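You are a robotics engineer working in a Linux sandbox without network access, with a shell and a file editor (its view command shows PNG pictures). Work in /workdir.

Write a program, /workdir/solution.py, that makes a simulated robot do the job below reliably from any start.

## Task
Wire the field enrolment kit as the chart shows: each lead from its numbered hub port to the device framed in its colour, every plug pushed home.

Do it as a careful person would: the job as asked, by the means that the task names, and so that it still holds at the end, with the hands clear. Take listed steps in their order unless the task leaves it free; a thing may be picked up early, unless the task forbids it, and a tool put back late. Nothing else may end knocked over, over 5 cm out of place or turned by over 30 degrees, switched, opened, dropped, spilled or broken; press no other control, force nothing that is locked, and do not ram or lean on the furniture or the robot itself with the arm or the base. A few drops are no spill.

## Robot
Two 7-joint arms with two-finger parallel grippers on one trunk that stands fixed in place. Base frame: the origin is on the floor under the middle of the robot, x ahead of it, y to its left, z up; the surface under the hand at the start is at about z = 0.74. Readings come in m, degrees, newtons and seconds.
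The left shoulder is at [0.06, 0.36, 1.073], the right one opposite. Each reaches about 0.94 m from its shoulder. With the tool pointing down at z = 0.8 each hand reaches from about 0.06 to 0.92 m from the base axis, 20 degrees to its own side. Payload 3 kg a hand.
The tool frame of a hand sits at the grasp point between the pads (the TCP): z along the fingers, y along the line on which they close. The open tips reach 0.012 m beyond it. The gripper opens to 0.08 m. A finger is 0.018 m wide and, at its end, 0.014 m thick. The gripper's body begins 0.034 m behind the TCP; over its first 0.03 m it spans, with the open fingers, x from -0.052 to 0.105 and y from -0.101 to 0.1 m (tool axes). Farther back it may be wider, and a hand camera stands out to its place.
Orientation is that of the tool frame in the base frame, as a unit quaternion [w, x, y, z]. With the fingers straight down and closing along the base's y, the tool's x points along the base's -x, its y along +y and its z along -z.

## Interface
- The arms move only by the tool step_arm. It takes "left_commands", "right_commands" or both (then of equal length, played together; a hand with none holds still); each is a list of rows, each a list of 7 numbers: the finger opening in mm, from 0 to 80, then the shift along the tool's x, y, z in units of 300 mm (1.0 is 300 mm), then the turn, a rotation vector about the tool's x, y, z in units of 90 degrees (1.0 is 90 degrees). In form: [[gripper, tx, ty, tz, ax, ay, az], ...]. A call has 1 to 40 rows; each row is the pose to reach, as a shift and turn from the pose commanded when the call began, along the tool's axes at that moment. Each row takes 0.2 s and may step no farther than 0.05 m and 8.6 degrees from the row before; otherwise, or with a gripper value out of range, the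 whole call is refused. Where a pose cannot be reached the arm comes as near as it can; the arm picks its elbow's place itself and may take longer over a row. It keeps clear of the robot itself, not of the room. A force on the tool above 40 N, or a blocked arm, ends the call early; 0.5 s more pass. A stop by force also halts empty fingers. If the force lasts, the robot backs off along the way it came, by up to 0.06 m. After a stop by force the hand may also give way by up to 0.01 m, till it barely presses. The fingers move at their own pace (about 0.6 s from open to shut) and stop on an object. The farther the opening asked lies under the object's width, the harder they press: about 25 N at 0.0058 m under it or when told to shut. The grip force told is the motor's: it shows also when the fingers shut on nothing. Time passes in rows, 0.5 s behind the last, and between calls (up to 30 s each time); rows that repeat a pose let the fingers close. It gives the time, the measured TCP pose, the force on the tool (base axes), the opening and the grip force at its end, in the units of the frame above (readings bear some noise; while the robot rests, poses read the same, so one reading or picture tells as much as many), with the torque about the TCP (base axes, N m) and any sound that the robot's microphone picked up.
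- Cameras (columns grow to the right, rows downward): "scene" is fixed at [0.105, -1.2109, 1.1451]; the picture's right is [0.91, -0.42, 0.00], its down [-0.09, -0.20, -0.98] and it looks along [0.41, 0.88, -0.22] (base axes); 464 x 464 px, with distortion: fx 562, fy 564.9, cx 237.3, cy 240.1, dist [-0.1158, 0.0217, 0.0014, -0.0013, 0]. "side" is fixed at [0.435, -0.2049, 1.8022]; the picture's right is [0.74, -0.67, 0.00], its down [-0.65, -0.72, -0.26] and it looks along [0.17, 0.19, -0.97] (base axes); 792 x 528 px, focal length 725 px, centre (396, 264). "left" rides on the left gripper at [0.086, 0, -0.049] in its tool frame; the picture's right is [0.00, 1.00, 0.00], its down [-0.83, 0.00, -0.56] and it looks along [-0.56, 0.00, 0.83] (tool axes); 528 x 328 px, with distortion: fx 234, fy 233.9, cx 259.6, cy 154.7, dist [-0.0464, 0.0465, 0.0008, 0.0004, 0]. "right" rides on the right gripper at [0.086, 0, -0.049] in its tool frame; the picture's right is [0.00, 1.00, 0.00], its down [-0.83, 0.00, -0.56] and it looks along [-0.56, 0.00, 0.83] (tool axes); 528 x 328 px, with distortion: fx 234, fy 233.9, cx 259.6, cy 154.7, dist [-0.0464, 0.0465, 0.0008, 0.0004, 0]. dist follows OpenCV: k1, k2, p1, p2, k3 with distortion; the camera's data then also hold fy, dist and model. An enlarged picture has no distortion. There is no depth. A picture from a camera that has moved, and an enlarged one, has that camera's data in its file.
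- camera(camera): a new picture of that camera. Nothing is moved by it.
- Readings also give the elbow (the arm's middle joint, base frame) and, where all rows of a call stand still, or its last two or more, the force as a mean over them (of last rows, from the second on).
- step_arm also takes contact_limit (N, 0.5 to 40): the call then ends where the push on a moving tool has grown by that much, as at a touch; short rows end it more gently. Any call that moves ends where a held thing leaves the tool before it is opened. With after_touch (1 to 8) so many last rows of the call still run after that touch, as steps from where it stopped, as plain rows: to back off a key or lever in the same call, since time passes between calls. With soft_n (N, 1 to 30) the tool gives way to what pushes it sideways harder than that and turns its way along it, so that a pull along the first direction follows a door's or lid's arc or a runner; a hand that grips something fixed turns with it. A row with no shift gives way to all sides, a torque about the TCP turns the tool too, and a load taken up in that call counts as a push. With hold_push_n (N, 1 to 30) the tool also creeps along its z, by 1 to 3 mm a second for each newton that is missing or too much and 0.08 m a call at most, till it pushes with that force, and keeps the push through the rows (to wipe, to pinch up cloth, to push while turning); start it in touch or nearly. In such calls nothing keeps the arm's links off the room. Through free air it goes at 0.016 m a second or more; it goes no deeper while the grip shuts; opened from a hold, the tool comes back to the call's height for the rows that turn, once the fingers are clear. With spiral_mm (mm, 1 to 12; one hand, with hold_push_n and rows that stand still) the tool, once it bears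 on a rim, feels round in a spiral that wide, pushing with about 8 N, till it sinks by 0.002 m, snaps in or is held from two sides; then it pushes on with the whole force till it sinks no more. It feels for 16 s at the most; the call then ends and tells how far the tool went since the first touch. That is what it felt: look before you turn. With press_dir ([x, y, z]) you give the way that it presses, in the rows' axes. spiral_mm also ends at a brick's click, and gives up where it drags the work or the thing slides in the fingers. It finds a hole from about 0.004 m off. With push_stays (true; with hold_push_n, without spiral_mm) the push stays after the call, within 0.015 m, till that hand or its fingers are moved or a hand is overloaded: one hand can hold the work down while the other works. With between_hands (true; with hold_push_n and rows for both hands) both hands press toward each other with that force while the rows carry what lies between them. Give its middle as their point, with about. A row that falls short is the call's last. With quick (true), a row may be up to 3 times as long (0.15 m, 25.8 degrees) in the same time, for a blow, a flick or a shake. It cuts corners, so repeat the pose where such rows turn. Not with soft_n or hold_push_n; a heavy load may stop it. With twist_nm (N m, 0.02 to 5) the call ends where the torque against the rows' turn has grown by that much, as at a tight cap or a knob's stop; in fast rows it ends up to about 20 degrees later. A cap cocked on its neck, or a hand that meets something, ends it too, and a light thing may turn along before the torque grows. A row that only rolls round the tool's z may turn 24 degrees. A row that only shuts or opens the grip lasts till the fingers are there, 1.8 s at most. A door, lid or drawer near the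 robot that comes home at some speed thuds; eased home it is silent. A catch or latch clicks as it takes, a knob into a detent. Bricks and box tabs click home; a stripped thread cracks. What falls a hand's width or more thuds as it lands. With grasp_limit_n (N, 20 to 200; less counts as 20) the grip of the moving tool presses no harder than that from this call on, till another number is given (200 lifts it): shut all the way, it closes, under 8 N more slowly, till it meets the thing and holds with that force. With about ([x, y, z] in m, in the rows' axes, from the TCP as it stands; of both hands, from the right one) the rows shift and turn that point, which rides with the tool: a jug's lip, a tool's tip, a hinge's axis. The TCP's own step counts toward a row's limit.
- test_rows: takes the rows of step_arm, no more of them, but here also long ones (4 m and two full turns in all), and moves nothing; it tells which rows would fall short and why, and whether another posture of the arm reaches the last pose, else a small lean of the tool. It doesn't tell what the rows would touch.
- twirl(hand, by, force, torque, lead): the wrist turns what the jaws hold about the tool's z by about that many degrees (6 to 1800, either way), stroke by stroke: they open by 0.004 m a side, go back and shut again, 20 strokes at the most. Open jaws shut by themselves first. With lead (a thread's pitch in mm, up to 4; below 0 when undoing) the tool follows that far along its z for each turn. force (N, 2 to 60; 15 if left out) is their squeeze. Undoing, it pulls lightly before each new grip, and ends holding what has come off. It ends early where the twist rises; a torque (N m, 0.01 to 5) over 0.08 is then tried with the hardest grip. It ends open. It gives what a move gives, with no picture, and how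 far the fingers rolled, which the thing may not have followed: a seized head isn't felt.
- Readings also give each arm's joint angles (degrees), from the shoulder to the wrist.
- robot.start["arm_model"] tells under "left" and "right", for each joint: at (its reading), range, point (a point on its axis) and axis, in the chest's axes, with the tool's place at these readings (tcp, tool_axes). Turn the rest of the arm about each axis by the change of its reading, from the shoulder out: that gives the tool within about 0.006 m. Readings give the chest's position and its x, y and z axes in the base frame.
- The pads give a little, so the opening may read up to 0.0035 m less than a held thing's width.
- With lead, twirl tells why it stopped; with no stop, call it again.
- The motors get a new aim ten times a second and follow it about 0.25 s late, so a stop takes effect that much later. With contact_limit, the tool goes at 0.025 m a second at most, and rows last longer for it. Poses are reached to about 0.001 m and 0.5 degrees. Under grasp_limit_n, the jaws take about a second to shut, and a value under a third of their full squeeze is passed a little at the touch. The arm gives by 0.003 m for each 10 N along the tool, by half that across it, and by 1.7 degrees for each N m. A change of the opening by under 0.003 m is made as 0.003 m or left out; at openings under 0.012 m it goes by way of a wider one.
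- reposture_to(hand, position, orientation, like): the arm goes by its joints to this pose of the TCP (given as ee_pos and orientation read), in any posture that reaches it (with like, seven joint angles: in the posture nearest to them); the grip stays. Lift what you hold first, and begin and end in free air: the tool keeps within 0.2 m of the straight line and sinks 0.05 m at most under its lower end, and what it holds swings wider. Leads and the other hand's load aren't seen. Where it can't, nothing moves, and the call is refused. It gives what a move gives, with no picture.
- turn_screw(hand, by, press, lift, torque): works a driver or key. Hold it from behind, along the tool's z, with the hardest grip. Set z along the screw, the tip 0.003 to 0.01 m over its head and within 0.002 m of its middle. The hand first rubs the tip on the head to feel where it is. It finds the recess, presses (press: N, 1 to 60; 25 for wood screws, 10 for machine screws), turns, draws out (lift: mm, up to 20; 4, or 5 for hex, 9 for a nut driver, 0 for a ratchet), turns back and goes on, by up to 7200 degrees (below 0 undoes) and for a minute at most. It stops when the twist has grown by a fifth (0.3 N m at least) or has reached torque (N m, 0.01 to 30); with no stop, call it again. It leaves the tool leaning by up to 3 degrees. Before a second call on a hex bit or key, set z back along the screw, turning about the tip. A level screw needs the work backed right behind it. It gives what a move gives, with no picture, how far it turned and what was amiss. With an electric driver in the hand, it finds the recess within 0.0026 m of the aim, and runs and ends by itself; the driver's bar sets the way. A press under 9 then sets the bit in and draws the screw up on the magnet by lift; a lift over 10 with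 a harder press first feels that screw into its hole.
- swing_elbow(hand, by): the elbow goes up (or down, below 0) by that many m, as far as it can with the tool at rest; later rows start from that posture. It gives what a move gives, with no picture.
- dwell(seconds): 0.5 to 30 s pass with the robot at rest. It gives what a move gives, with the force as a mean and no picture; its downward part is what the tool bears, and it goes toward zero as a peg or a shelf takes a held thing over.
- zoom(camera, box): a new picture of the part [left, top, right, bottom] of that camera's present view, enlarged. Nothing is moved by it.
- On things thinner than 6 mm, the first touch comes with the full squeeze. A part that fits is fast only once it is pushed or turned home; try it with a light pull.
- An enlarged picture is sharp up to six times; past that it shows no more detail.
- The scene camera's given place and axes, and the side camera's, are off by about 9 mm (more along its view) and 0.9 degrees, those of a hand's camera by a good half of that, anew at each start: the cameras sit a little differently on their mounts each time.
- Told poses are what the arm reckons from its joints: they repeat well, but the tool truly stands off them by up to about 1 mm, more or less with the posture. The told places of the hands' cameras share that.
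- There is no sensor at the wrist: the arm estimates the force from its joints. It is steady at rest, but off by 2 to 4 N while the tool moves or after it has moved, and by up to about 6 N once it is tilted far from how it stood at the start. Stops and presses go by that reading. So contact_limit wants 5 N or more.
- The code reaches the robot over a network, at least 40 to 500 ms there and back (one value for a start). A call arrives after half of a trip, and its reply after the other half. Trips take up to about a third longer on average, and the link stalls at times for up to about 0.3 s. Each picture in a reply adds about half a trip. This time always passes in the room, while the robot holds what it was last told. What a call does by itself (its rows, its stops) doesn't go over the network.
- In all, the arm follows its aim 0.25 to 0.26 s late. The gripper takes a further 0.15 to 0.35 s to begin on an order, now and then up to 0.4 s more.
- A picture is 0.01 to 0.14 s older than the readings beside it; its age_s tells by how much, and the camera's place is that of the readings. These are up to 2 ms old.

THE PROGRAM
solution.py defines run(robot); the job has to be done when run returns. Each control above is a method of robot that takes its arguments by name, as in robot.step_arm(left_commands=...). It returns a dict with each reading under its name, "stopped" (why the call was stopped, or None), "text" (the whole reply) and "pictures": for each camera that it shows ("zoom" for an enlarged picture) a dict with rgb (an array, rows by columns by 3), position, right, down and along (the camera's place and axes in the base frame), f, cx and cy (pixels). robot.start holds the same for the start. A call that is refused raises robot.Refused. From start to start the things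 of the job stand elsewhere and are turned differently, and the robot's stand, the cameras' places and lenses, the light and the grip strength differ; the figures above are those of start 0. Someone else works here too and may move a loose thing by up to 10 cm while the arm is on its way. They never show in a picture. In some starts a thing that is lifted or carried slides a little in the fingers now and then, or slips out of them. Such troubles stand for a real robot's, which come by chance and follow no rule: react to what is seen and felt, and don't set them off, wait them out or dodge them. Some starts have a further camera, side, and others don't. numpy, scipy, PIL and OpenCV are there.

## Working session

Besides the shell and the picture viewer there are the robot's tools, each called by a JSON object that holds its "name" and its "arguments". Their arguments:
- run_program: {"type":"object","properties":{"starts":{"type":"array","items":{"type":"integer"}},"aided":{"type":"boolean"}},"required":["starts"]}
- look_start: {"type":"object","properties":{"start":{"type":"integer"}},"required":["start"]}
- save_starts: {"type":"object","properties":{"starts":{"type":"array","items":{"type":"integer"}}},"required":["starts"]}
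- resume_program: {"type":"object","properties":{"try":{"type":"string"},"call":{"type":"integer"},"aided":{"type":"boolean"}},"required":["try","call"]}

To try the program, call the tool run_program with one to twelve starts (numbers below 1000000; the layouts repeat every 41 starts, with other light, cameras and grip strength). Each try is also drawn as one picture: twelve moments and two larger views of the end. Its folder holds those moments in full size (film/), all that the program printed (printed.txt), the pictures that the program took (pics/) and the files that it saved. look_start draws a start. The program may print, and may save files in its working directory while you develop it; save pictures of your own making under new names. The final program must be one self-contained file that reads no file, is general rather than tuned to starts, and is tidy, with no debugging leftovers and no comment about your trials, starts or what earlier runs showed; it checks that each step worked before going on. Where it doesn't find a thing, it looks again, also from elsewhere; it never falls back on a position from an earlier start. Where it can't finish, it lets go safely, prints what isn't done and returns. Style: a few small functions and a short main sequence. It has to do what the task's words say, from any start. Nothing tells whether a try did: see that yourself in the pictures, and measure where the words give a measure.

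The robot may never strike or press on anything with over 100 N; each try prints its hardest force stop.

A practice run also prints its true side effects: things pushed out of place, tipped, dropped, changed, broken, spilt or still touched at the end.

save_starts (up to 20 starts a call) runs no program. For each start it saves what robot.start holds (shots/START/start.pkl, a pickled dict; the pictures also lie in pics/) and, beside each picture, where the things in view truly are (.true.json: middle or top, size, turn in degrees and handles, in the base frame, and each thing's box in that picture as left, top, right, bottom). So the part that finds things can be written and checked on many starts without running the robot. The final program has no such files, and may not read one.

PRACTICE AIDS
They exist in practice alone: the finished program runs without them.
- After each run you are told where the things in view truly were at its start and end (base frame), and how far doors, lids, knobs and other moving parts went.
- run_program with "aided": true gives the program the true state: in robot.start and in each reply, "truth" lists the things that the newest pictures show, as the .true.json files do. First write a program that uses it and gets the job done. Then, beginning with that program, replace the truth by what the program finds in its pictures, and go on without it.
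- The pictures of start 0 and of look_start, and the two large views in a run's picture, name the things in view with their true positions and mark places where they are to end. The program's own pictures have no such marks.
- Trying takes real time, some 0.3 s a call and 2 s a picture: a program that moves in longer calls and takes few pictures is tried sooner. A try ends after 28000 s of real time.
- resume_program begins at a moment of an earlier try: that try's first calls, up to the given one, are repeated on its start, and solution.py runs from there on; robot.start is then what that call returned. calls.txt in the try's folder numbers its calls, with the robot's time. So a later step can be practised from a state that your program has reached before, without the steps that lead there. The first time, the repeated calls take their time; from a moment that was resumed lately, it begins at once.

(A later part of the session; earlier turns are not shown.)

```bash
cd /workdir && cat src/a_base.py src/b_kit.py
```

```text
"""Wire the enrolment kit: each lead from its numbered hub port to the device framed in its colour.

Places are given in the kit's frame (m): x = 0 on the kit's face and negative in front of it,
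y = 0 at the hub's middle port, z = 0 on the table. A hand's pose is (x, y, z, yaw, pitch, roll):
yaw 0 looks at the kit, and a positive pitch leans the hand back over the cord of a held plug.
"""
import contextlib
import copy
import itertools
from collections import Counter, namedtuple

import cv2
import numpy as np
from scipy import ndimage, optimize
from scipy.spatial.transform import Rotation

TABLE_Z = 0.74
TABLE_FRONT = -0.323
TABLE_SIDE = 0.595
PORT_Z = 0.04
PORT_Y = 0.038 * np.arange(3, -4, -1)
CAMERA_AT = np.array([0.086, 0.0, -0.049])
CAMERA_ALONG = np.array([-0.56, 0.0, 0.83])
ELBOW_ON_TOP = [0, 10, 0, 120, 0, 60, 0]

# A lead's tint (see chroma), its plugs' size and the height of its device.
Kind = namedtuple("Kind", "tint width height tip device")
KINDS = {
    "red": Kind(0.57 - 0.39j, 0.012, 0.012, 0.010, 0.063),
    "orange": Kind(0.62 - 0.09j, 0.017, 0.011, 0.009, 0.101),
    "yellow": Kind(0.53 + 0.32j, 0.017, 0.011, 0.009, 0.068),
    "green": Kind(-0.30 + 0.44j, 0.017, 0.011, 0.009, 0.086),
    "white": Kind(-0.26 - 0.02j, 0.017, 0.011, 0.009, 0.066),
    "blue": Kind(-0.83 - 0.19j, 0.015, 0.013, 0.013, 0.071),
    "purple": Kind(-0.53 - 0.39j, 0.020, 0.0125, 0.009, 0.111),
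}
HUB_HEIGHT = 0.076
HALF_BODY = 0.015
END_OPENING = 0.037
CORD_SPAN = 0.5
CORD_WIDTH = 0.005
SPREAD_Y = 0.52
MOST_ATTEMPTS = 18
Plug = namedtuple("Plug", "colour x y heading score")
UNSEEN = -1


# ---------------------------------------------------------------- geometry

def turn(axis, degrees):
    cos, sin = direction(degrees)
    return np.roll([[1.0, 0.0, 0.0], [0.0, cos, -sin], [0.0, sin, cos]], "xyz".index(axis), (0, 1))


def tool_axes(yaw, pitch, roll=0.0):
    return turn("z", yaw) @ turn("x", roll) @ turn("y", -pitch) @ np.diag([-1.0, 1.0, -1.0])


def wrap(degrees):
    return (degrees + 180.0) % 360.0 - 180.0


def direction(degrees):
    return np.array([np.cos(np.radians(degrees)), np.sin(np.radians(degrees))])


def bearing(vector):
    return np.degrees(np.arctan2(vector[1], vector[0]))


def margin(x, y):
    """How far a place lies from the table's edges."""
    return np.minimum(x - TABLE_FRONT, TABLE_SIDE - np.abs(y))


def extent(change):
    """The size of a change of pose, with a degree counted as a millimetre."""
    return np.linalg.norm(change * [1, 1, 1, 0.001, 0.001, 0.001])


def aim(target, yaw, pitch, distance):
    """The pose in which the hand's camera looks at a point from this distance."""
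    return np.array([*(target - tool_axes(yaw, pitch) @ (CAMERA_AT + distance * CAMERA_ALONG)), yaw, pitch, 0.0])


def mesh(xs, ys, zs):
    """The points of a plane or box, as an array that is indexed by those axes that have a length."""
    return np.stack(np.meshgrid(xs, ys, zs, indexing="ij"), -1).squeeze()


class View:
    """A picture and its camera, in the kit's frame."""

    def __init__(self, picture, frame, mount):
        self.picture = picture
        self.rgb = np.asarray(picture["rgb"], np.float32)
        axes = np.stack([picture[key] for key in ("right", "down", "along")], 1)
        to_kit = turn("z", -frame[3])
        self.origin = to_kit @ (picture["position"] + axes @ mount[:3] - frame[:3])
        self.axes = to_kit @ axes @ Rotation.from_rotvec(mount[3:], degrees=True).as_matrix()

    def project(self, points):
        picture, local = self.picture, (np.asarray(points) - self.origin) @ self.axes
        depth = np.maximum(local[..., 2], 1e-3)
        x, y = np.clip(local[..., 0] / depth, -1.6, 1.6), np.clip(local[..., 1] / depth, -1.6, 1.6)
        if "dist" in picture:
            k1, k2, p1, p2, k3 = picture["dist"]
            r2 = x * x + y * y
            gain = 1 + r2 * (k1 + r2 * (k2 + r2 * k3))
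            x, y = (x * gain + 2 * p1 * x * y + p2 * (r2 + 2 * x * x),
                    y * gain + 2 * p2 * x * y + p1 * (r2 + 2 * y * y))
        return np.stack([picture["cx"] + picture["f"] * x,
                         picture["cy"] + picture.get("fy", picture["f"]) * y], -1)

    def sample(self, points):
        """The colours seen at a grid of points; black outside the picture."""
        pixels = self.project(points).astype(np.float32).reshape(len(points), -1, 2)
        return cv2.remap(self.rgb, pixels, None, cv2.INTER_LINEAR).reshape(np.shape(points))


# ---------------------------------------------------------------- the hands

class Hand:
    """One arm, with its own estimate of the kit's frame and of its camera's mounting error."""

    def __init__(self, robot, name):
        self.robot, self.name, self.reply = robot, name, robot.start
        self.side = 1 if name == "left" else -1
        self.shoulder = np.add(robot.start["chest position"], robot.start["arm_model"][name]["point"][0])
        self.frame = np.array([0.0, 0.0, TABLE_Z, 0.0])
        self.mount = np.zeros(6)
        self.grip = 80
        self.pose = self.measured(0.0)
        self.snapped = False

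    def reading(self, key):
        return np.array(self.reply[f"{self.name}_{key}"])

    def measured(self, near=None):
        """The pose as read, with its yaw within half a turn of the given or else the commanded one."""
        near, to_kit = self.pose[3] if near is None else near, turn("z", -self.frame[3])
        axes = to_kit @ Rotation.from_quat(np.roll(self.reading("orientation"), -1)).as_matrix()
        yaw, roll, pitch = Rotation.from_matrix(axes @ tool_axes(0, 0)).as_euler("ZXY", degrees=True)
        place = to_kit @ (self.reading("ee_pos") - self.frame[:3])
        return np.array([*place, near + wrap(yaw - near), -pitch, roll])

    def set_frame(self, frame):
        self.frame = np.array(frame)
        self.pose = self.measured()

    def spare_reach(self, pose):
        """How far (m) this pose lies within the arm's stretch and its wrist's range; negative if out of reach."""
        to_base = turn("z", self.frame[3])
        along = to_base @ tool_axes(*pose[3:])[:, 2]
        span = self.frame[:3] + to_base @ pose[:3] - 0.207 * along - self.shoulder
        rise = span @ along
        yaw = self.side * (pose[3] + self.frame[3] - bearing(span))
        out = np.linalg.norm(span - rise * along) - 0.088
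        stretch = np.hypot(rise, out)
        bend = np.degrees(np.arctan2(out, rise) - np.arccos(min((stretch + 0.0478 / stretch) / 0.786, 1)))
        return min(0.712 - stretch, stretch - 0.225, 0.002 * min(124 - yaw, 160 + yaw, 2 * (16 + bend)))

    def rows(self, path):
        axes = tool_axes(*self.pose[3:])
        return [[float(self.grip), *((pose[:3] - self.pose[:3]) @ axes / 0.3).tolist(),
                 *(Rotation.from_matrix(axes.T @ tool_axes(*pose[3:])).as_rotvec(degrees=True) / 90).tolist()]
                for pose in path]

    def move(self, *waypoints, grip=None, step=0.045, hold=0, touching=False, **options):
        """Go through the waypoints (poses, or their first numbers). Returns False if the arm was stopped."""
        self.grip = self.grip if grip is None else grip
        path = [self.pose]
        for waypoint in waypoints:
            change = np.concatenate([waypoint, path[-1][len(waypoint):]]) - path[-1]
            count = int(max(np.linalg.norm(change[:3]) / step, np.linalg.norm(change[3:]) / 8) + 1)
            path += [path[-1] + change * (k + 1) / count for k in range(count)]
        path = path[1:] + [path[-1]] * hold
        for first in range(0, len(path), 40):
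            part = path[first:first + 40]
            self.reply = self.robot.step_arm(**{f"{self.name}_commands": self.rows(part)}, **options)
            self.snapped |= "snap" in self.reply["text"].partition("heard")[2]
            error = self.measured((self.pose[3] + part[-1][3]) / 2) - part[-1]
            lost = self.reply["stopped"] or (not touching and extent(error) > 0.004)
            self.pose = part[-1] + error * (1.0 if lost else 0.0 if touching else 0.4)
            if lost:
                break
        return not self.reply["stopped"]

    def shift(self, dx=0.0, dy=0.0, dz=0.0, **options):
        return self.move(self.pose[:3] + [dx, dy, dz], **options)

    def look(self, box=None):
        """A picture from the hand's camera, enlarged if a box is given."""
        if box is None:
            picture = self.robot.camera(camera=self.name)["pictures"][self.name]
        else:
            picture = self.robot.zoom(camera=self.name, box=[int(edge) for edge in box])["pictures"]["zoom"]
        return View(picture, self.frame, self.mount)

    def off_by(self, pose):
        return extent(self.measured() - pose)

    def unwind(self):
        """Rise into free air and bring the arm's elbow back on top."""
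        self.move([*self.pose[:2], max(self.pose[2], 0.15)], [min(self.pose[0], -0.2), self.pose[1], 0.27, 0, 0, 0])
        with contextlib.suppress(self.robot.Refused):
            self.reply = self.robot.reposture_to(hand=self.name, position=(self.shoulder + [0.42, 0, 0]).tolist(),
                                                 orientation=[0, 0, 1, 0], like=ELBOW_ON_TOP)
            self.pose = self.measured(0.0)

    def park(self):
        place = turn("z", -self.frame[3]) @ (self.shoulder + [0.42, 0.34 * self.side, -0.1] - self.frame[:3])
        if np.linalg.norm(place - self.pose[:3]) > 0.02:
            self.move([*self.pose[:2], max(self.pose[2], 0.15)], [*place, 0, 0, 0])


# ---------------------------------------------------------------- finding the kit

def match_hub(view):
    """The best match (score, x, y) of the hub's white strip with its seven ports."""
    strip = np.zeros((21, 150), np.float32)
    strip[4:17, 7:143] = 1
    for port in range(7):
        strip[9:12, 15 + 19 * port:21 + 19 * port] = 0
    ys, zs = np.arange(-0.9, 0.9, 0.002), PORT_Z + 0.002 * np.arange(-10, 11)
    matches = []
    for x in np.arange(0.35, 1.0, 0.003):
        face = np.ascontiguousarray(view.sample(mesh(x, ys, zs)).mean(2).T)
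        whole = cv2.matchTemplate(face, strip, cv2.TM_CCOEFF_NORMED)[0]
        ports = cv2.matchTemplate(face[9:12, 9:-9], strip[9:12, 9:-9], cv2.TM_CCOEFF_NORMED)[0]
        scores = np.minimum(whole, ports)
        matches.append((scores.max(), x, ys[scores.argmax() + 75]))
    return max(matches)


def find_hub(robot, hands):
    """Set both hands' frames roughly on the hub, looking from other places if the first pictures miss it."""
    best = max(match_hub(View(robot.start["pictures"][hand.name], hand.frame, hand.mount)) for hand in hands)
    for x, y in ((0.35, 0.1), (0.5, 0.1), (0.35, 0.45), (0.5, 0.45)):
        for hand, other in (hands, hands[::-1]):
            if best[0] < 0.6:
                other.park()
                hand.move([x, y * hand.side, 0.3, 0, 5, 0], hold=1)
                best = max(best, match_hub(hand.look()))
    for hand in hands:
        hand.set_frame([best[1], best[2], TABLE_Z, 0.0])
    return best[0] > 0.5


def see_ports(view):
    """The pixels of the hub's ports, as (port index, pixel) pairs: dark spots on the white strip."""
    pitch = 0.0004
    ys, zs = np.arange(-0.16, 0.16, pitch), PORT_Z + np.arange(-0.032, 0.032, pitch)
    face = cv2.GaussianBlur(view.sample(mesh(0.0, ys, zs)).mean(2), (0, 0), 0.8)
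    strip = np.minimum(ndimage.grey_closing(face, (61, 1)), ndimage.grey_closing(face, (1, 33)))
    dark = (strip - face) / (strip + 5)
    labels, _ = ndimage.label(dark > 0.3)
    found = []
    for index, box in enumerate(ndimage.find_objects(labels), 1):
        spot = labels == index
        width, height = (pitch * (side.stop - side.start) for side in box)
        if (0.005 < width < 0.019 and 0.004 < height < 0.013 and spot[box].mean() > 0.68
                and strip[spot].mean() > 0.5 * np.percentile(face, 90)):
            weight = np.clip((dark - 0.15) / 0.25, 0, 1) * ndimage.binary_dilation(spot, iterations=3)
            y, z = np.array([ys[0], zs[0]]) + pitch * np.array(ndimage.center_of_mass(weight))
            port = np.abs(PORT_Y - y).argmin()
            if abs(PORT_Y[port] - y) < 0.016 and abs(z - PORT_Z) < 0.02:
                found.append((port, view.project([0.0, y, z])))
    return found


def calibrate(hand):
    """Look at the hub from several sides and fit the kit's frame and the camera's mounting to its ports."""
    pictures, start = [], np.concatenate([hand.frame, hand.mount])
    spread = np.array([0.03, 0.03, 0.0005, 0.03, 0.006, 0.006, 0.006, 0.6, 0.6, 0.6])

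    def misfit(state):
        errors = [View(picture, state[:4], state[4:]).project(mesh(0.0, PORT_Y, PORT_Z))[list(ports)] - pixels
                  for picture, ports, pixels in pictures]
        return np.concatenate([error.ravel() / 0.4 for error in errors] + [(state - start) / spread])

    for yaw, pitch, distance in ((0, 15, 0.31), (-35, 15, 0.22), (0, 3, 0.22), (0, 27, 0.21), (35, 15, 0.22),
                                 (20, 27, 0.28), (-20, 27, 0.28)):
        pose = aim([0.0, 0.0, PORT_Z + 0.01], yaw * hand.side, pitch, distance)
        if len(pictures) < 5 and hand.spare_reach(pose) > 0 and hand.move(pose, grip=80, hold=2):
            view = hand.look([100, 30, 420, 229])
            found = see_ports(view)
            if len(found) >= 4:
                pictures.append((view.picture, *zip(*found)))
                state = optimize.least_squares(misfit, start, loss="soft_l1", x_scale=spread).x
                hand.mount = state[4:]
                hand.set_frame(state[:4])
    return len(pictures) >= 3


def chroma(rgb, table):
    """Colours against the table's: hue and strength as a complex number, and the brightness."""
    ratio = (rgb + 4) / (table + 4)
    light = ratio.mean(-1)
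    red, green, blue = np.moveaxis(ratio, -1, 0)
    return ((red - blue) / 2 ** 0.5 + 1j * (2 * green - red - blue) / 6 ** 0.5) / light, light


def table_colour(view):
    colours = view.sample(mesh(np.arange(-0.3, -0.02, 0.005), np.arange(-0.5, 0.5, 0.005), 0.0)).reshape(-1, 3)
    return np.median(colours[colours[:, 0] > 1.25 * colours[:, 2]], 0)


def name_colours(tints):
    """Give each of these tints the name of a different lead; also returns the worst mismatch."""
    known = np.array([kind.tint for kind in KINDS.values()])
    mismatch = np.abs(np.asarray(tints)[:, None] - known)
    rows, columns = optimize.linear_sum_assignment(mismatch ** 2)
    return [list(KINDS)[column] for column in columns], mismatch[rows, columns].max(initial=0)


def see_chart(view):
    """The colours of the chart's bars from the first line down, or None."""
    ys, zs = np.arange(-0.17, 0.17, 0.001), np.arange(0.30, 0.06, -0.001)
    sheet = view.sample(mesh(0.075, ys, zs) + np.outer(zs, [0.45, 0, 0]))
    paper = np.median(sheet.reshape(-1, 3), 0)
    bars = ndimage.binary_opening(np.abs(chroma(sheet, paper)[0]) > 0.25, np.ones((80, 4)))
    labels, count = ndimage.label(bars.sum(0) > 80)
    if count != len(KINDS) - 1:
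        return None
    lines = np.array(ndimage.center_of_mass(bars.sum(0), labels, range(1, count + 1)))[:, 0]
    across = np.flatnonzero(bars.sum(1) > 0.5 * bars.sum(1).max())
    spacing = np.median(np.diff(lines))
    if np.diff(lines).max() > 1.5 * spacing:
        white = lines[np.diff(lines).argmax()] + spacing
    else:
        numbers = sheet[across[-1] + 3:across[-1] + 25].mean((0, 2))
        white = min(lines[0] - spacing, lines[-1] + spacing, key=lambda line: np.interp(line, range(len(zs)), numbers))
    lines = np.clip(np.sort([*lines, white]), 0, len(zs) - 1).astype(int)
    colours = np.median(sheet[across[10:-10]][:, lines], 0)
    names, mismatch = name_colours(chroma(colours, paper * [1.2, 1.0, 0.82])[0])
    return names if mismatch < 0.45 else None


def read_chart(hand):
    for yaw, pitch, distance in ((0, 35, 0.36), (-15, 30, 0.40), (15, 40, 0.40)):
        hand.move(aim([0.13, 0.0, 0.17], yaw, pitch, distance), hold=1)
        names = see_chart(hand.look())
        if names:
            return names
    return None


def see_frames(view, side):
    """The coloured frames on the devices at one side of the hub, as (score, y, tint)."""
    pitch = 0.0005
    ys, zs = side * np.arange(0.15, 0.50, pitch), PORT_Z + np.arange(-0.024, 0.024, pitch)
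    face = cv2.GaussianBlur(view.sample(mesh(0.0, ys, zs)), (0, 0), 1.0)
    shade, contrasts, colours = np.log(face + 20), [], []
    for axis, offset, size in ((0, 35, (4, 44, 1)), (1, 25, (64, 4, 1))):
        line = ndimage.uniform_filter(shade, size)
        ridge = [line - np.roll(line, step, axis) for step in (-6, 6)]
        ridge = np.where(ridge[0] * ridge[1] > 0, (ridge[0] + ridge[1]) / 2, 0)
        contrasts += [np.roll(ridge, step, axis) for step in (-offset, offset)]
        colours += [np.roll(ndimage.uniform_filter(face, size), step, axis) for step in (-offset, offset)]
    mean = np.mean(contrasts, 0)
    strength = np.linalg.norm(mean, axis=-1)
    score = np.min(np.sum(contrasts * mean, -1), 0) / (strength + 1e-6)
    score[:, :28] = score[:, -28:] = 0
    frames = []
    for i, j in np.argwhere((score == ndimage.maximum_filter(score, (101, 101))) & (score > 0.09)):
        weight = np.maximum(strength[i - 4:i + 5, j - 4:j + 5] - 0.7 * strength[i, j], 0)
        if weight.shape == (9, 9):
            tint = chroma(np.median([colour[i, j] for colour in colours], 0), table_colour(view))[0]
            frames.append((score[i, j], ys[i] + side * pitch * (ndimage.center_of_mass(weight)[0] - 4), tint))
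    return frames


def nearest_hand(hands, pose):
    """The hand that reaches this pose best; the others make way."""
    hand = max(hands, key=lambda each: each.spare_reach(pose))
    return take_turn(hands, hand)


def take_turn(hands, hand):
    for other in hands:
        if other is not hand:
            other.park()
    return hand


def find_devices(hands):
    """The y of each colour's device socket, or None."""
    frames = []
    for yaw, pitch, distance in ((0, 18, 0.23), (0, 28, 0.28), (15, 22, 0.26)):
        for side in (1, -1):
            pose = aim([0.0, 0.31 * side, 0.05], yaw * side, pitch, distance)
            hand = nearest_hand(hands, pose)
            hand.move(pose, hold=2)
            frames += see_frames(hand.look([80, 5, 440, 229]), side)
        found = {}
        for _, y, tint in sorted(frames, key=lambda frame: -frame[0]):
            if len(found) < len(KINDS) and all(abs(y - known) > 0.06 for known in found):
                found[y] = tint
        names, mismatch = name_colours(list(found.values()))
        if len(found) == len(KINDS) and mismatch < 0.5:
            return dict(zip(names, found))
    return None
```

```bash
cd /workdir && cat src/c_scene.py src/e_plan.py
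```

```text
# ---------------------------------------------------------------- seeing the leads

def nearest_colour(tint, centre):
    """The index in KINDS of the vivid colour that lies in the same direction from this centre as a tint, or -1."""
    turns = np.stack([np.abs(np.angle((tint - centre) * np.conj(kind.tint - centre))) if name != "white"
                      else np.full(tint.shape, np.inf) for name, kind in KINDS.items()])
    return np.where(turns.min(0) < 0.6, turns.argmin(0), -1)


def lead_masks(top, table):
    """For each colour, how surely (0 to 1) each pixel of a top view shows that lead."""
    tint, light = chroma(top, table)
    white, strength = KINDS["white"].tint, np.abs(tint)
    bare = ((strength < 0.16) & (light > 0.3)).astype(np.float32)[..., None]
    share = cv2.blur(bare, (51, 51))
    faint, bright = chroma(top, (cv2.blur(top * bare, (51, 51)) + 0.02 * table) / (share[..., None] + 0.02))
    # A thin cord's tint is mixed with the table's, and that of a plug's glossy top with white.
    plain = np.where(light > 0.15, nearest_colour(tint, 0), -1)
    vivid = (strength > 0.17) | ((faint.real > 0.05) & (faint.imag < -0.02) & (bright > 0.95))
    glossy = np.where((light > 0.3) & vivid & (np.abs(tint - white) > 0.2), nearest_colour(tint, white), -1)
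    masks = {name: cv2.morphologyEx(np.uint8(glossy == index), cv2.MORPH_OPEN, np.ones((7, 7)))
             for index, name in enumerate(KINDS)}
    plain[np.any(list(masks.values()), 0)] = -1
    for index, (name, kind) in enumerate(KINDS.items()):
        masks[name] = np.maximum(masks[name], np.clip((strength / abs(kind.tint) - 0.4) / 0.3, 0, 1) * (plain == index))
    masks["white"] = (np.clip((-faint.real - 0.06) / 0.07, 0, 1) * np.clip((bright - 0.85) / 0.25, 0, 1)
                      * (strength < 0.48) * (np.abs(tint.imag) < 0.11) * (share > 0.2))
    return masks


def along(plug, forward, sideways):
    """Points (x, y) given ahead of and to the left of a plug's middle."""
    cos, sin = direction(plug.heading)
    return np.stack([plug.x + forward * cos - sideways * sin, plug.y + forward * sin + sideways * cos], -1)


class Scene:
    """A map of the table in front of the kit, in millimetres: a mask for each lead, and the loose plugs."""

    def __init__(self, xs=(-0.34, -0.002), ys=(-0.61, 0.61)):
        self.points = mesh(np.arange(*xs, 0.001), np.arange(*ys, 0.001), 0.0055)
        self.masks = {name: np.zeros(self.points.shape[:2], np.float32) for name in KINDS}
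        self.seen_from = np.full(self.points.shape[:2], np.inf)
        self.plugs = []

    def read(self, mask, points):
        index = np.moveaxis((points - self.points[0, 0, :2]) / 0.001, -1, 0)
        return ndimage.map_coordinates(mask, index, order=1)

    def others(self, *colours):
        """The mask of all the leads but these."""
        return np.max([mask * (name not in colours) for name, mask in self.masks.items()], 0)

    def without(self, plug):
        rest = copy.copy(self)
        rest.plugs = [other for other in self.plugs if other != plug]
        return rest

    def add(self, view):
        top = view.sample(self.points)
        visible = ndimage.minimum_filter(top.sum(2), 5) > 0
        distance = np.where(visible, np.linalg.norm(self.points - view.origin, axis=-1), np.inf)
        closer, self.seen_from = distance < self.seen_from, np.minimum(distance, self.seen_from)
        for name, mask in lead_masks(top, table_colour(view)).items():
            mask = (mask * visible).astype(np.float32)
            self.masks[name][closer] = mask[closer]
            self.plugs += self.find_plugs(name, mask, view)
        kept = []
        for plug in sorted(self.plugs, key=lambda each: -each.score):
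            if all(np.hypot(plug.x - other.x, plug.y - other.y) > (0.024 if plug.colour == other.colour else 0.008)
                   for other in kept):
                kept.append(plug)
        self.plugs = kept
        return self

    def find_plugs(self, colour, mask, view):
        bulk = cv2.GaussianBlur(mask, (0, 0), 4.0)
        peaks = np.argwhere((bulk == cv2.dilate(bulk, np.ones((21, 21)))) & (bulk > 0.55))
        peaks = sorted(peaks, key=lambda peak: -bulk[tuple(peak)])[:8]
        kind = KINDS[colour]
        plugs = [self.fit_plug(colour, mask, view, *self.points[tuple(peak)][:2], *section)
                 for peak in peaks for section in ((kind.width, kind.height), (kind.height, kind.width))]
        return [plug for plug in plugs if plug.score > 0.6 and margin(plug.x, plug.y) > 0]

    def fit_plug(self, colour, mask, view, x, y, width, height):
        """Fit the outline of a plug's body, with the cord leaving it at the back, to a lead's mask."""
        slant = (np.array([x, y]) - view.origin[:2]) / view.origin[2]
        smear, unit, heading = slant * (height / 2 - 0.001), np.linspace(-1, 1, 5), 0.0
        for reach, swing, count in ((0.009, 180, 37), (0.003, 12, 9), (0.001, 3, 7)):
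            shifts = np.linspace(-reach, reach, 7)
            trials = mesh(x + shifts, y + shifts, heading + np.linspace(-swing, swing, count)).reshape(-1, 3)
            plugs = Plug(colour, *trials.T[..., None], 0)
            cos, sin = direction(plugs.heading)
            long = HALF_BODY + np.abs(smear[0] * cos + smear[1] * sin)
            wide = width / 2 + np.abs(smear[1] * cos - smear[0] * sin)

            def mean(forward, sideways):
                return self.read(mask, along(plugs, forward, sideways)).mean(1)

            def edges(gap):
                ends = np.array([-0.36, 0.36]) * width
                return (mean(0.011 * unit, wide + gap) + mean(0.011 * unit, -wide - gap)
                        + 0.4 * mean(long + gap, ends) + mean(-long - gap, ends)) / 3.4

            boot = mean(-long - 0.004 + 0.002 * unit, 0.0) - mean(long + 0.004 + 0.002 * unit, 0.0)
            cord = mean(-0.030 + 0.008 * unit, 0.0) - mean(0.034 + 0.006 * unit, 0.0)
            scores = (0.55 * edges(-0.0015) + 0.25 * mean(0.012 * unit, 0.0) - 0.6 * edges(0.002)
                      + 0.05 * boot + 0.14 * cord + 0.01 * np.sign(y) * sin[:, 0])
            farther = mean(-0.052, np.linspace(-0.015, 0.015, 11)) - mean(0.052, np.linspace(-0.015, 0.015, 11))
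            best = np.argmax(scores + 0.3 * farther)
            x, y, heading = trials[best]
        return Plug(colour, *([x, y] - slant * (height / 2 - self.points[0, 0, 2])), wrap(heading), scores[best])

    def overhang(self, colour):
        """Stand-ins for a plug that hangs over the table's edge: the place where its cord leaves the table, if any."""
        seen = self.points[self.masks[colour] > 0.5][:, :2]
        seen = seen[margin(*seen.T) > 0]
        rim = seen[margin(*seen.T) < 0.008]
        if len(rim) < 20:
            return []
        place = rim[np.argsort(rim.sum(1))[len(rim) // 2]]
        outward = place - seen[np.linalg.norm(seen - place, axis=1) < 0.05].mean(0)
        return [Plug(colour, *place, bearing(outward), UNSEEN)]

    def beside(self, colour, other):
        """The length over which two leads run side by side."""
        return 0.001 * (cv2.dilate(self.masks[colour], np.ones((9, 9))) * self.masks[other] > 0.3).any(0).sum()

    def trace(self, plug, length=0.16):
        """Points every 4 mm along the cord behind a plug."""
        points, heading = [along(plug, -0.024, 0.0)], plug.heading + 180
        across = np.linspace(-0.006, 0.006, 13)
        while len(points) * 0.004 < length:
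            ahead = Plug(plug.colour, *points[-1], heading, 0)
            weight = self.read(self.masks[plug.colour], along(ahead, 0.004, across))
            offset = weight @ across / (weight.sum() + 0.5)
            points.append(along(ahead, 0.004, offset))
            heading += 0.3 * np.degrees(offset / 0.004)
        return np.array(points)

    def lies_on(self, upper, lower):
        """Whether a plug, or the cord close behind it, lies across the end of another lead."""
        first, second = (np.vstack([along(plug, np.arange(-0.02, 0.022, 0.004), 0.0), self.trace(plug, 0.12)])
                         for plug in (upper, lower))
        gaps = np.linalg.norm(first[:, None] - second, axis=-1)
        i, j = np.unravel_index(gaps.argmin(), gaps.shape)
        meeting = (first[[i]] + second[[j]]) / 2
        shown = [self.read(self.masks[plug.colour], meeting)[0] for plug in (upper, lower)]
        return gaps[i, j] < 0.004 and shown[0] > shown[1]


def sees_plug_in(view, colour, y):
    """Whether a plug of this colour stands out from the socket at y."""
    kind = KINDS[colour]
    top = mesh(np.linspace(-0.027, -0.009, 10), y + np.linspace(-0.3, 0.3, 5) * kind.width, PORT_Z + kind.height / 2)
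    tint, light = chroma(view.sample(top), table_colour(view))
    alike = (np.abs(tint - kind.tint) < 0.33) & (light > (0.9 if colour == "white" else 0.42))
    return np.sum(alike.mean(1) > 0.7) >= 4


def see_gap(view, colour, y):
    """How far the front edge of the plug in the socket at y stands from the kit's face."""
    kind, xs = KINDS[colour], np.arange(-0.016, 0.003, 0.0001)
    top = view.sample(mesh(xs, y + np.linspace(-0.2, 0.2, 5) * kind.width, PORT_Z + kind.height / 2)).mean(1)
    unlike = np.linalg.norm(top - np.median(top[:40], 0), axis=1)
    return -xs[np.argmax(unlike[12:] - unlike[:-12]) + 6]


def edge_contrast(view, points, step):
    """How sharply (0 to 1) the colour changes across these points, in the direction of the step."""
    sides = np.array([view.sample(points + step), view.sample(points - step)])
    change = np.log((sides[0] + 12) / (sides[1] + 12)) * (sides.sum(-1, keepdims=True) > 0).all(0)
    size = np.linalg.norm(change - 0.6 * change.mean(-1, keepdims=True), axis=-1)
    return np.minimum(size / 0.25, 0.85) + 0.15 * size / (size + 0.3)


def see_held(view, pivot, middle, kind):
    """By how much a held plug sits higher (m) and tips its nose up (degrees) about a pivot than it should."""
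    view.rgb = cv2.GaussianBlur(view.rgb, (0, 0), 1.2)
    trials = mesh(np.arange(-0.007, 0.007, 0.00025), [-0.0012, 0.0, 0.0012], np.arange(-24, 60)).reshape(-1, 3)
    lift, aside, tilt = trials.T
    (cos, sin), offset = direction(tilt), middle - pivot

    def line(forward, up):
        x, z = offset[0] + forward, offset[2] + up
        points = pivot + np.stack([x * cos - z * sin, aside, x * sin + z * cos + lift], -1)
        return points[:, None] + mesh(0.0, kind.width * np.array([-0.38, -0.31, 0.31, 0.38]), 0.0)

    def hues(points):
        shades = np.log(12 + view.sample(points))
        return shades - shades.mean(-1, keepdims=True)

    # The plug shows from the lower edge of its back to the far edge of its top, unless the top is turned away.
    slope = np.radians(tilt) + np.arctan2(view.origin[2] - pivot[2], pivot[0] - view.origin[0])
    back, high, step = 0.0008 - HALF_BODY, kind.height / 2 - 0.0003, np.array([0, 0, 0.0005])
    hidden = slope < 0.03
    far, top = np.where(hidden, back, -back), high - 0.001 * hidden
    edges = edge_contrast(view, line(far, high), step) + edge_contrast(view, line(back, -high), step)
    inside = hues(np.hstack([line(far, high - 0.001), line((far + back) / 2, top), line(back, top), line(back, 0),
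                             line(back, 0.001 - high)]))
    mottle = np.linalg.norm(inside.std(1), axis=-1)
    own, above = inside.mean(1), hues(line(far, high + 0.0012)).mean(1)
    spill = (slope < 0.1) * np.clip((own * above).sum(1) / ((own * own).sum(1) + 0.1) - 0.15, 0, 0.4)
    best = np.argmax(edges.mean(1) - 2 * mottle - 2 * spill - 0.05 * hidden - 0.007 * np.abs(tilt) - 25 * np.abs(lift))
    return lift[best], tilt[best]

# ---------------------------------------------------------------- the order of work

def loose_plugs(job, scene):
    """The loose plug for each empty socket: of a lead's two, the one on the device's side goes to the device."""
    plugs = {}
    for colour in KINDS:
        ends = sorted((plug for plug in scene.plugs if plug.colour == colour),
                      key=lambda plug: plug.y * job.side(colour))
        plugs.update(zip([(colour, end) for end in ("hub", "device") if (colour, end) not in job.filled], ends))
    return plugs


def harm(job, scene, first, second):
    """How badly a lead that goes into the hub first will lie on the loose hub end of another, or hook its cord."""
    port, other_port = job.sockets[first.colour, "hub"], job.sockets[second.colour, "hub"]
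    crosses = np.clip((second.x + 0.03 - min(first.x, -0.15)) / 0.06, 0, 1)
    covers = np.clip((0.065 - abs(second.y - port - 0.02 * job.side(first.colour))) / 0.04, 0, 1)
    hooks = (job.side(second.colour) * np.diff([second.y, port, other_port]) > 0).all()
    return (crosses * (1.5 * covers + hooks * (0.5 + 13 * abs(other_port - port)))
            + scene.lies_on(second, first) + 0.05 * (abs(port) < abs(other_port)))


def work_order(job, scene):
    """The hub's ports in the order that does least harm, then the devices from the hub outward."""
    plugs = [plug for socket, plug in loose_plugs(job, scene).items() if socket[1] == "hub"]
    harms = {pair: harm(job, scene, *pair) for pair in itertools.permutations(plugs, 2)}
    best = min(itertools.permutations(plugs), key=lambda order: sum(map(harms.get, itertools.combinations(order, 2))))
    ports = [(plug.colour, "hub") for plug in best]
    return sorted(job.unfinished(), key=lambda socket: (socket[1] == "device", ports.index(socket) if socket in ports
                                                        else -1, abs(job.sockets[socket])))


def take(job, scene, plug, socket, planned):
    """Look closely at a plug and pick it up. Returns the plug as seen there, and the grasp or None."""
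    close, seen = look_closely(job, scene, plug, planned)
    grasp = seen and min(plan_grasps(job, close, seen, socket), default=None,
                         key=lambda each: each.cost + 0.2 * (each.hand is not planned.hand))
    chosen, tried = grasp or planned, job.tried[socket]
    tried[chosen.hand, chosen.back, chosen.spin] += 1
    job.pushed_home.discard(socket)
    grasp = grasp and pick(job, grasp, KINDS[plug.colour])
    for hold in tried if grasp else ():
        tried[hold] /= 2
    return seen, grasp


def handle(job, scene, plug, socket, planned, insert):
    """Take a plug and plug it in if that is asked and the hold allows it; else lay it where it is easier to take."""
    seen, grasp = take(job, scene, plug, socket, planned)
    if grasp and insert and grips(grasp.hand, KINDS[plug.colour].width) and can_insert(job, socket, grasp):
        grasp = plug_in(job, socket, grasp)
        job.balked[socket] += socket not in job.pushed_home
    if grasp and socket not in job.pushed_home and grasp.hand.reading("opening") > 0.002:
        lay_down(job, scene.without(plug), seen, socket, grasp)


def twisted_with(job, scene, plugs, socket):
    """For a lead that has been spread out and dragged back, the device socket of the lead that did it; else None."""
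    beside = {other: scene.beside(socket[0], other[0]) for other, plug in plugs.items()
              if other[1] == "device" and job.side(other[0]) != job.side(socket[0]) and abs(plug.y) > 0.4}
    dragged = socket in job.spread and job.loose_ends(socket[0]) == 2 and cramp(job, socket, plugs[socket]) > 0.07
    return max(beside, key=beside.get) if dragged and max([0, *beside.values()]) > 0.05 else None


def pull_apart(job, scene, plugs, socket, other):
    """Move one plug while the other hand keeps another on the table, so that their cords slide out of each other.
    Returns whether each hand could reach the plug on its side."""
    mover, keeper = job.one_handed(socket[0]), job.one_handed(other[0])
    moves, holds = plan_grasps(mover, scene, plugs[socket], socket), plan_grasps(keeper, scene, plugs[other], other)
    if moves and holds:
        make_way(job, holds[0].hand, plugs[other].y)
        held = take(keeper, scene, plugs[other], other, holds[0])[1]
        handle(mover, scene, plugs[socket], socket, moves[0], False)
        if held:
            held.hand.shift(grip=1000 * held.opening + 4, hold=3)
            held.hand.shift(dz=0.06)
    return bool(moves and holds)


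def in_the_way(scene, plugs, socket, other):
    """Whether the loose plug for another socket is about to fall, is close to the kit or lies on this socket's plug."""
    plug = plugs[other]
    pins = other[1] == socket[1] == "hub" and socket in plugs and scene.lies_on(plug, plugs[socket])
    return margin(plug.x, plug.y) < 0.013 or other != socket and (plug.x > -0.065 or pins)


def make_room(job, scene, socket):
    """Move one plug that is in the way or cramped: first from the table's edge, then device ends from the far lanes
    to the near. Slack cords are also pulled away from a port that has balked. Returns whether a plug was moved."""
    plugs, stage = loose_plugs(job, scene), "device" if job.balked[socket] > 1 else socket[1]
    job.spread |= {each for each, plug in plugs.items() if each[1] == "device" and cramp(job, each, plug) < 0.045}
    for other in sorted(plugs, key=lambda each: (margin(*plugs[each][1:3]) > 0.013, each[1], plugs[each].x)):
        plug, urgent = plugs[other], in_the_way(scene, plugs, socket, other)
        leeway = 0.045 if (other[0], "hub") not in job.filled else 0.025 if stage == "device" else np.inf
        if job.moved[other, stage] >= 3 or not (urgent or cramp(job, other, plug) > leeway):
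            continue
        for grasp in plan_grasps(job, scene, plug, other)[:1]:
            spot = free_spot(job, scene.without(plug), plug, other, grasp)
            if grasp.cost < 2 and (urgent or cramp(job, other, spot) < cramp(job, other, plug) - 0.025):
                job.moved[other, stage] += 1
                partner = twisted_with(job, scene, plugs, other)
                if not (partner and pull_apart(job, scene, plugs, other, partner)):
                    handle(job, scene, plug, other, grasp, False)
                return True
    return False


def advance(job, scene, socket):
    """One attempt to bring a plug nearer to being home in this socket. Returns whether there was anything to try."""
    plugs = loose_plugs(job, scene)
    if socket in job.filled:
        reseat(job, socket)
    elif socket in plugs:
        near = [each for each, plug in plugs.items()
                if np.hypot(plug.x - plugs[socket].x, plug.y - plugs[socket].y) < 0.055]
        ways = [(each, grasp) for each in near for grasp in plan_grasps(job, scene, plugs[each], each)]
        if not ways:
            return False
        each, grasp = min(ways, key=lambda way: way[1].cost + 1.5 * (way[0] != socket))
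        handle(job, scene, plugs[each], each, grasp, each == socket)
    else:
        return False
    job.attempts[socket] += 1
    return True


def wire(job):
    """Spread the leads out, then plug in the hub ends and the device ends; a stubborn one waits for the others."""
    while True:
        scene = survey(job)
        if all(job.attempts[socket] >= MOST_ATTEMPTS for socket in job.unfinished()):
            inspect(job)
        todo = [socket for socket in work_order(job, scene) if job.attempts[socket] < MOST_ATTEMPTS]
        todo.sort(key=lambda socket: job.attempts[socket] // 6)
        if not any(make_room(job, scene, socket) or advance(job, scene, socket) for socket in todo):
            return


def prepare(robot, hands):
    """Find the hub, the chart and the devices. Returns the job, or None."""
    if not find_hub(robot, hands):
        return None
    hands = [hand for hand in hands if calibrate(take_turn(hands, hand))]
    chart = hands and read_chart(hands[-1])
    devices = chart and find_devices(hands)
    return Job(hands, chart, devices) if devices else None


def withdraw(hand):
    """Set down whatever the hand still holds and take it clear of the kit."""
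    with contextlib.suppress(hand.robot.Refused):
        if hand.grip == 0 and hand.reading("opening") > 0.002:
            hand.move([min(hand.pose[0], -0.1)], [min(hand.pose[0], -0.1), hand.pose[1], 0.02], contact_limit=10)
            hand.shift(grip=30, hold=2)
        hand.park()


def run(robot):
    hands, job = [Hand(robot, "left"), Hand(robot, "right")], None
    try:
        job = prepare(robot, hands)
        if job:
            wire(job)
    except robot.Refused as refusal:
        print("The robot refused a call:", refusal)
    for hand in hands:
        withdraw(hand)
    if job is None:
        print("Not done: the hub, its chart or the devices could not be made out; no lead is plugged in.")
        return
    for colour, end in job.unfinished():
        print(f"Not done: the {colour} lead is not home in its {end} socket.")
```

```bash
cd /workdir && sed -n 1,260p src/d_act.py
```

```text
# ---------------------------------------------------------------- the job's state

class Job:
    """The hands and the sockets' places and states. A socket is (colour, "hub" or "device")."""

    def __init__(self, hands, chart, devices):
        self.hands, self.chart = hands, chart
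        self.sockets = {(colour, "hub"): y for colour, y in zip(chart, PORT_Y)}
        self.sockets.update({(colour, "device"): y for colour, y in devices.items()})
        self.spread, self.approached, self.filled, self.pushed_home = (set() for _ in range(4))
        self.attempts, self.moved, self.crooked, self.balked, self.doubted = (Counter() for _ in range(5))
        self.tried = {socket: Counter() for socket in self.sockets}

    def unfinished(self):
        return [socket for socket in self.sockets if socket not in self.filled & self.pushed_home]

    def loose_ends(self, colour):
        return 2 - sum(socket[0] == colour for socket in self.filled)

    def side(self, colour):
        return np.sign(self.sockets[colour, "device"])

    def one_handed(self, colour):
        """The same job with only the hand on the side of this colour's device."""
        part = copy.copy(self)
        part.hands = [hand for hand in self.hands if hand.side == self.side(colour)]
        return part

    def clearance(self, pose, opening):
        """The least distance (m) between a hand in this pose and the kit with its plugs."""
        span, unit = opening / 2 + 0.014, np.linspace(-1, 1, 21)
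        outline = [mesh([-0.009, 0.009], span * unit, [0.012, -0.01]),
                   mesh([-0.020, 0.0, 0.020], 0.101 * unit, [-0.034, -0.05, -0.07, -0.09]),
                   mesh(-0.036 + 0.016 * unit, [-0.02, 0.0, 0.02], [-0.046, -0.06]),
                   mesh([0.06, 0.085, 0.105], [-0.03, 0.0, 0.03], [-0.04, -0.07]),
                   mesh([-0.048, 0.048], [-0.03, 0.0, 0.03], [-0.1, -0.12, -0.14, -0.16, -0.18, -0.2])]
        points = pose[:3] + np.vstack([part.reshape(-1, 3) for part in outline]) @ tool_axes(*pose[3:]).T
        blocks = [(0.0, 0.0, 0.16, HUB_HEIGHT)]
        blocks += [(0.0, y, 0.036, KINDS[colour].device) for (colour, end), y in self.sockets.items() if end != "hub"]
        blocks += [(-0.031, self.sockets[each], KINDS[each[0]].width / 2, PORT_Z + 0.0065) for each in self.filled]
        blocks += [(-0.075, self.sockets[each], 0.003, PORT_Z - 0.004) for each in self.filled]
        return min(np.max([front - points[:, 0], np.abs(points[:, 1] - y) - half, points[:, 2] - top], 0).min()
                   for front, y, half, top in blocks)


def survey(job):
    """Map the leads and see which sockets are filled; look again from elsewhere while a plug is missing."""
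    first = 1 if min(job.hands, key=lambda hand: abs(hand.pose[1])).pose[1] > 0 else -1
    places = [(-0.165, 0.29 * first, 0.28), (-0.165, -0.29 * first, 0.28), (-0.15, 0.0, 0.24),
              (-0.11, 0.4, 0.2), (-0.11, -0.4, 0.2), (-0.24, 0.38, 0.24), (-0.24, -0.38, 0.24)]
    least = 2 + any(end == "hub" for _, end in job.unfinished())
    scene, job.filled = Scene(), set()
    for count, place in enumerate(places):
        sure = [plug.colour for plug in scene.plugs if plug.score > 0.68] + list(filter(scene.overhang, KINDS))
        if count >= least and all(sure.count(colour) >= job.loose_ends(colour) for colour in KINDS):
            break
        pose = np.array([*place, 0, -15, 0])
        hand = max(job.hands, key=lambda each: each.spare_reach(pose))
        if travel(job, hand, pose, grip=80) or hand.off_by(pose) < 0.08:
            view = hand.look()
            scene.add(view)
            job.filled |= {socket for socket in job.approached if sees_plug_in(view, socket[0], job.sockets[socket])}
    ends = [[plug for plug in scene.plugs if plug.colour == colour] + scene.overhang(colour) for colour in KINDS]
    scene.plugs = [plug for colour, plugs in zip(KINDS, ends) for plug in plugs[:job.loose_ends(colour)]]
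    return scene


def inspect(job):
    """Look at the filled sockets from close by, a group at a time; a plug that stands out is to be pushed again."""
    for low, high in ((0.15, 1), (-0.15, 0.15), (-1, -0.15)):
        ys = {socket: job.sockets[socket] for socket in job.filled if low < job.sockets[socket] < high}
        pose = aim([-0.01, np.mean(list(ys.values()) or 0), PORT_Z], 0, 4, 0.21)
        hand = max(job.hands, key=lambda each: each.spare_reach(pose))
        if ys and travel(job, hand, pose):
            view = hand.look([100, 55, 420, 254])
            gaps = {socket: see_gap(view, socket[0], y) for socket, y in ys.items()}
            flush = np.clip(np.percentile(list(gaps.values()), 30), 0, 0.001)
            for socket, gap in gaps.items():
                if gap > flush + 0.001 and job.doubted[socket] < 2:
                    job.doubted[socket] += 1
                    job.pushed_home.discard(socket)


def make_way(job, hand, y):
    for other in job.hands:
        if other is not hand and other.side * (other.pose[1] - y) < 0.42:
            other.park()


def travel(job, hand, *poses, **options):
    """Move the empty hand over the kit and the leads to the first pose and on. Returns whether it got there."""
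    goal = np.array(poses[0])
    make_way(job, hand, goal[1])
    for again in (False, True):
        if again or abs(hand.reading("joint angles")[2]) > 70:
            hand.unwind()
        height = max(0.125, min(hand.pose[2], goal[2]))
        hand.move([*hand.pose[:2], max(hand.pose[2], height)], [*goal[:2], max(goal[2], height), *goal[3:]], *poses,
                  hold=1, **options)
        if hand.off_by(poses[-1]) < 0.005:
            return True
    return False


# ---------------------------------------------------------------- picking up

# A hold: the hand's pitch, its place back from and left of a plug's middle, and its spin from the plug's heading.
Hold = namedtuple("Hold", "pitch back left spin cost")
Grasp = namedtuple("Grasp", "hand pose opening back left spin cost")
SOCKET_HOLDS = [Hold(pitch, back, 0.0, 0, cost) for pitch, back, cost in (
    (14, 0.006, 0.0), (14, 0.010, 0.1), (23, 0.007, 0.1), (28, 0.010, 0.2), (32, 0.009, 0.25))]
# These only serve to lay a plug elsewhere: a pinch on its two end faces or across its corners, which gets at
# a plug right beside the kit, and holds from the front or on the cord.
HOLDS = SOCKET_HOLDS + [Hold(pitch, 0.0, -way * offset, 90 * way, 0.5 + 45 * offset + 0.012 * abs(pitch - 25))
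                        for way in (1, -1) for pitch in (14, 20, 25, 32) for offset in (0.008, 0.0105, 0.013, 0.015)]
HOLDS += [Hold(pitch, 0.0, 0.0, way * spin, 1.3)
          for way in (1, -1) for pitch in (14, 22, 30) for spin in (25, 42, 138, 155)]
HOLDS += [Hold(14, back, 0.0, spin, 1.2 + abs(back) * 5)
          for back in (-0.009, 0.003, 0.044, 0.06, 0.076, 0.092) for spin in (0, 180)]
HOLDS += [Hold(pitch, back, 0.0, spin, 1.8)
          for pitch in (14, 22, 30) for back in (0.048, 0.072, 0.096) for spin in (35, -35, 145, -145)]


def on_cord(hold):
    return hold.back > HALF_BODY


def on_ends(hold):
    return abs(hold.spin) == 90


def fits_socket(hold):
    return hold.spin == 0 and 0.004 < hold.back < HALF_BODY


def on_sides(hold):
    return hold.spin % 180 == 0 and not on_cord(hold)


def girth(hold, kind):
    return CORD_WIDTH if on_cord(hold) else np.abs(direction(hold.spin)) @ [kind.width, 2 * HALF_BODY]


def low_edge(pitch):
    """How far the fingertips' lowest edge lies under the TCP."""
    return direction(pitch) @ [0.012, 0.009]


def plugs_within(scene, frame, forward, sideways):
    """Whether a plug reaches into a box that is given ahead of and to both sides of a frame."""
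    for plug in scene.plugs:
        kind = KINDS[plug.colour]
        outline = along(plug, np.linspace(-0.019, HALF_BODY + 0.6 * kind.tip, 14)[:, None],
                        np.linspace(-0.5, 0.5, 5) * kind.width).reshape(-1, 2)
        ahead, left = ((outline - [frame.x, frame.y]) @ turn("z", frame.heading)[:2, :2]).T
        if ((forward[0] < ahead) & (ahead < forward[1]) & (np.abs(left) < sideways)).any():
            return True
    return False


def pose_at(spot, grasp):
    """The hand's pose that lays the held plug on a spot."""
    yaw = grasp.pose[3] + wrap(spot.heading + grasp.spin - grasp.pose[3])
    return np.array([*along(spot, -grasp.back, grasp.left), grasp.pose[2], yaw, grasp.pose[4], 0])


def socket_pose(job, socket, grasp, gap=0.0):
    """The hand's pose with the held plug's body this far before its socket."""
    rise = grasp.pose[2] - KINDS[socket[0]].height / 2
    return np.array([-gap - HALF_BODY - grasp.back, job.sockets[socket], PORT_Z + rise, 0, grasp.pose[4], 0])


def can_insert(job, socket, grasp):
    home = socket_pose(job, socket, grasp)
    return (fits_socket(grasp) and home[4] > 0 and grasp.hand.spare_reach(home) > -0.002
            and job.clearance(home, KINDS[socket[0]].width) > 0.001)


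def hold_place(scene, plug, hold):
    """The hand's place and yaw for this hold."""
    if not on_cord(hold):
        return Plug(plug.colour, *along(plug, -hold.back, hold.left), plug.heading + hold.spin, 0)
    cord, index = scene.trace(plug), round((hold.back - 0.024) / 0.004)
    ahead = cord[index - 2] - cord[index + 2]
    return Plug(plug.colour, *cord[index], bearing(ahead) + hold.spin, 0)


def plan_hold(scene, cords, plug, hold):
    """The hand's place, its opening, the fingertips' height and the cost of the other cords there; or None."""
    kind, place, pads = KINDS[plug.colour], hold_place(scene, plug, hold), np.linspace(-0.007, 0.013, 10)[:, None]
    opening = girth(hold, kind) + (0.005 if hold.spin % 180 == 0 else 0.02 if on_cord(hold) else 0.007)
    reach, across = opening / 2 + 0.0145, np.linspace(-1, 1, 31)
    if plugs_within(scene.without(plug), place, pads[[0, -1], 0], reach) or plug.score == UNSEEN and not on_cord(hold):
        return None
    if on_ends(hold):
        over = scene.read(cords, along(plug, 0.022 * across[:, None] - 0.011, 0.3 * kind.width * across)).mean()
        cos, sin = direction(hold.pitch)
        heel = abs(hold.left) - 0.006 + 0.009 * cos - 0.012 * sin
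        return place, opening, kind.height - 0.0027 - heel * sin / cos, 20 * over
    under = scene.read(cords, along(place, pads, reach * across)).mean()
    over = scene.read(cords, along(place, pads, 0.3 * girth(hold, kind) * across)).mean()
    if on_cord(hold):
        return place, opening, 0.0005, 12 * under + 8 * over
    return place, opening, 0.004 if under > 0.02 else 0.001, 2 * under + 8 * over


def plan_grasps(job, scene, plug, socket, holds=HOLDS):
    """The ways to take this plug for this socket, the best first."""
    cords, grasps = scene.others(plug.colour), []
    drag = np.array([0, job.side(plug.colour) * cramp(job, socket, plug), 0, 0, 0, 0])
    for hold in holds:
        plan = plan_hold(scene, cords, plug, hold)
        for hand in job.hands if plan else ():
            place, opening, height, crowding = plan
            yaw = wrap(place.heading + 45 * hand.side) - 45 * hand.side
            pose = np.array([place.x, place.y, height + low_edge(hold.pitch), yaw, hold.pitch, 0])
            if hand.spare_reach(pose) > 0 and job.clearance(pose, opening) > (0.001 if on_ends(hold) else 0.003):
                grasp = Grasp(hand, pose, opening, *hold[1:])
                spare = min(hand.spare_reach(socket_pose(job, socket, grasp)), hand.spare_reach(pose))
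                tried = job.tried[socket][hand, hold.back, hold.spin]
                relay = fits_socket(grasp) and not can_insert(job, socket, grasp)
                strain = 0.008 * max(abs(yaw) - 120, 0) - 0.3 * spare - 5 * min(hand.spare_reach(pose + drag), 0)
                grasps.append(grasp._replace(cost=hold.cost + crowding + strain + 0.35 * tried + 0.9 * relay))
    return sorted(grasps, key=lambda grasp: grasp.cost)


def grips(hand, size, give=0.0017):
    """Whether the shut fingers hold something of this size."""
    return -give < hand.reading("opening") - size < give - 0.001


def holding(grasp, kind):
    least = girth(grasp, kind) if on_ends(grasp) or on_cord(grasp) else kind.height
    most = np.hypot(kind.width, kind.height) - 0.001 if on_sides(grasp) else girth(grasp, kind)
    return least - 0.003 < grasp.hand.reading("opening") < most + 0.002


def look_closely(job, scene, plug, grasp):
    """Look at the plug from close by, if need be twice. Returns the best map of it and the plug, or None if gone."""
    hand, target = grasp.hand, [*(grasp.pose[:2] + [plug.x, plug.y]) / 2, 0.005]
    close = Scene((max(plug.x - 0.14, -0.37), min(plug.x + 0.14, -0.002)), (plug.y - 0.14, plug.y + 0.14))
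    yaw, seen, looks = np.clip(grasp.pose[3], -100, 100), [], 0
    for pose in (aim(target, yaw, -15, 0.21), aim(target, yaw, 10, 0.22), aim(target, 0, 10, 0.22),
                 aim(target, 0, -30, 0.21)):
        if looks == 2 or (seen and seen[0].score > 0.85):
            break
        if pose[0] < 0 < hand.spare_reach(pose) and travel(job, hand, pose, grip=1000 * grasp.opening):
            seen = [each for each in close.add(hand.look([100, 5, 420, 235])).plugs
                    if each.colour == plug.colour and np.hypot(each.x - plug.x, each.y - plug.y) < 0.035]
            looks += 1
    if seen:
        return close, seen[0]
    body = along(plug, np.linspace(-0.01, 0.01, 5)[:, None], np.linspace(-0.004, 0.004, 3))
    gone = looks and plug.score != UNSEEN and close.read(close.masks[plug.colour], body).mean() < 0.3
    return scene, None if gone else plug


def pick(job, grasp, kind):
    """Come down on the plug and take it. Returns the grasp as it came out, or None."""
```

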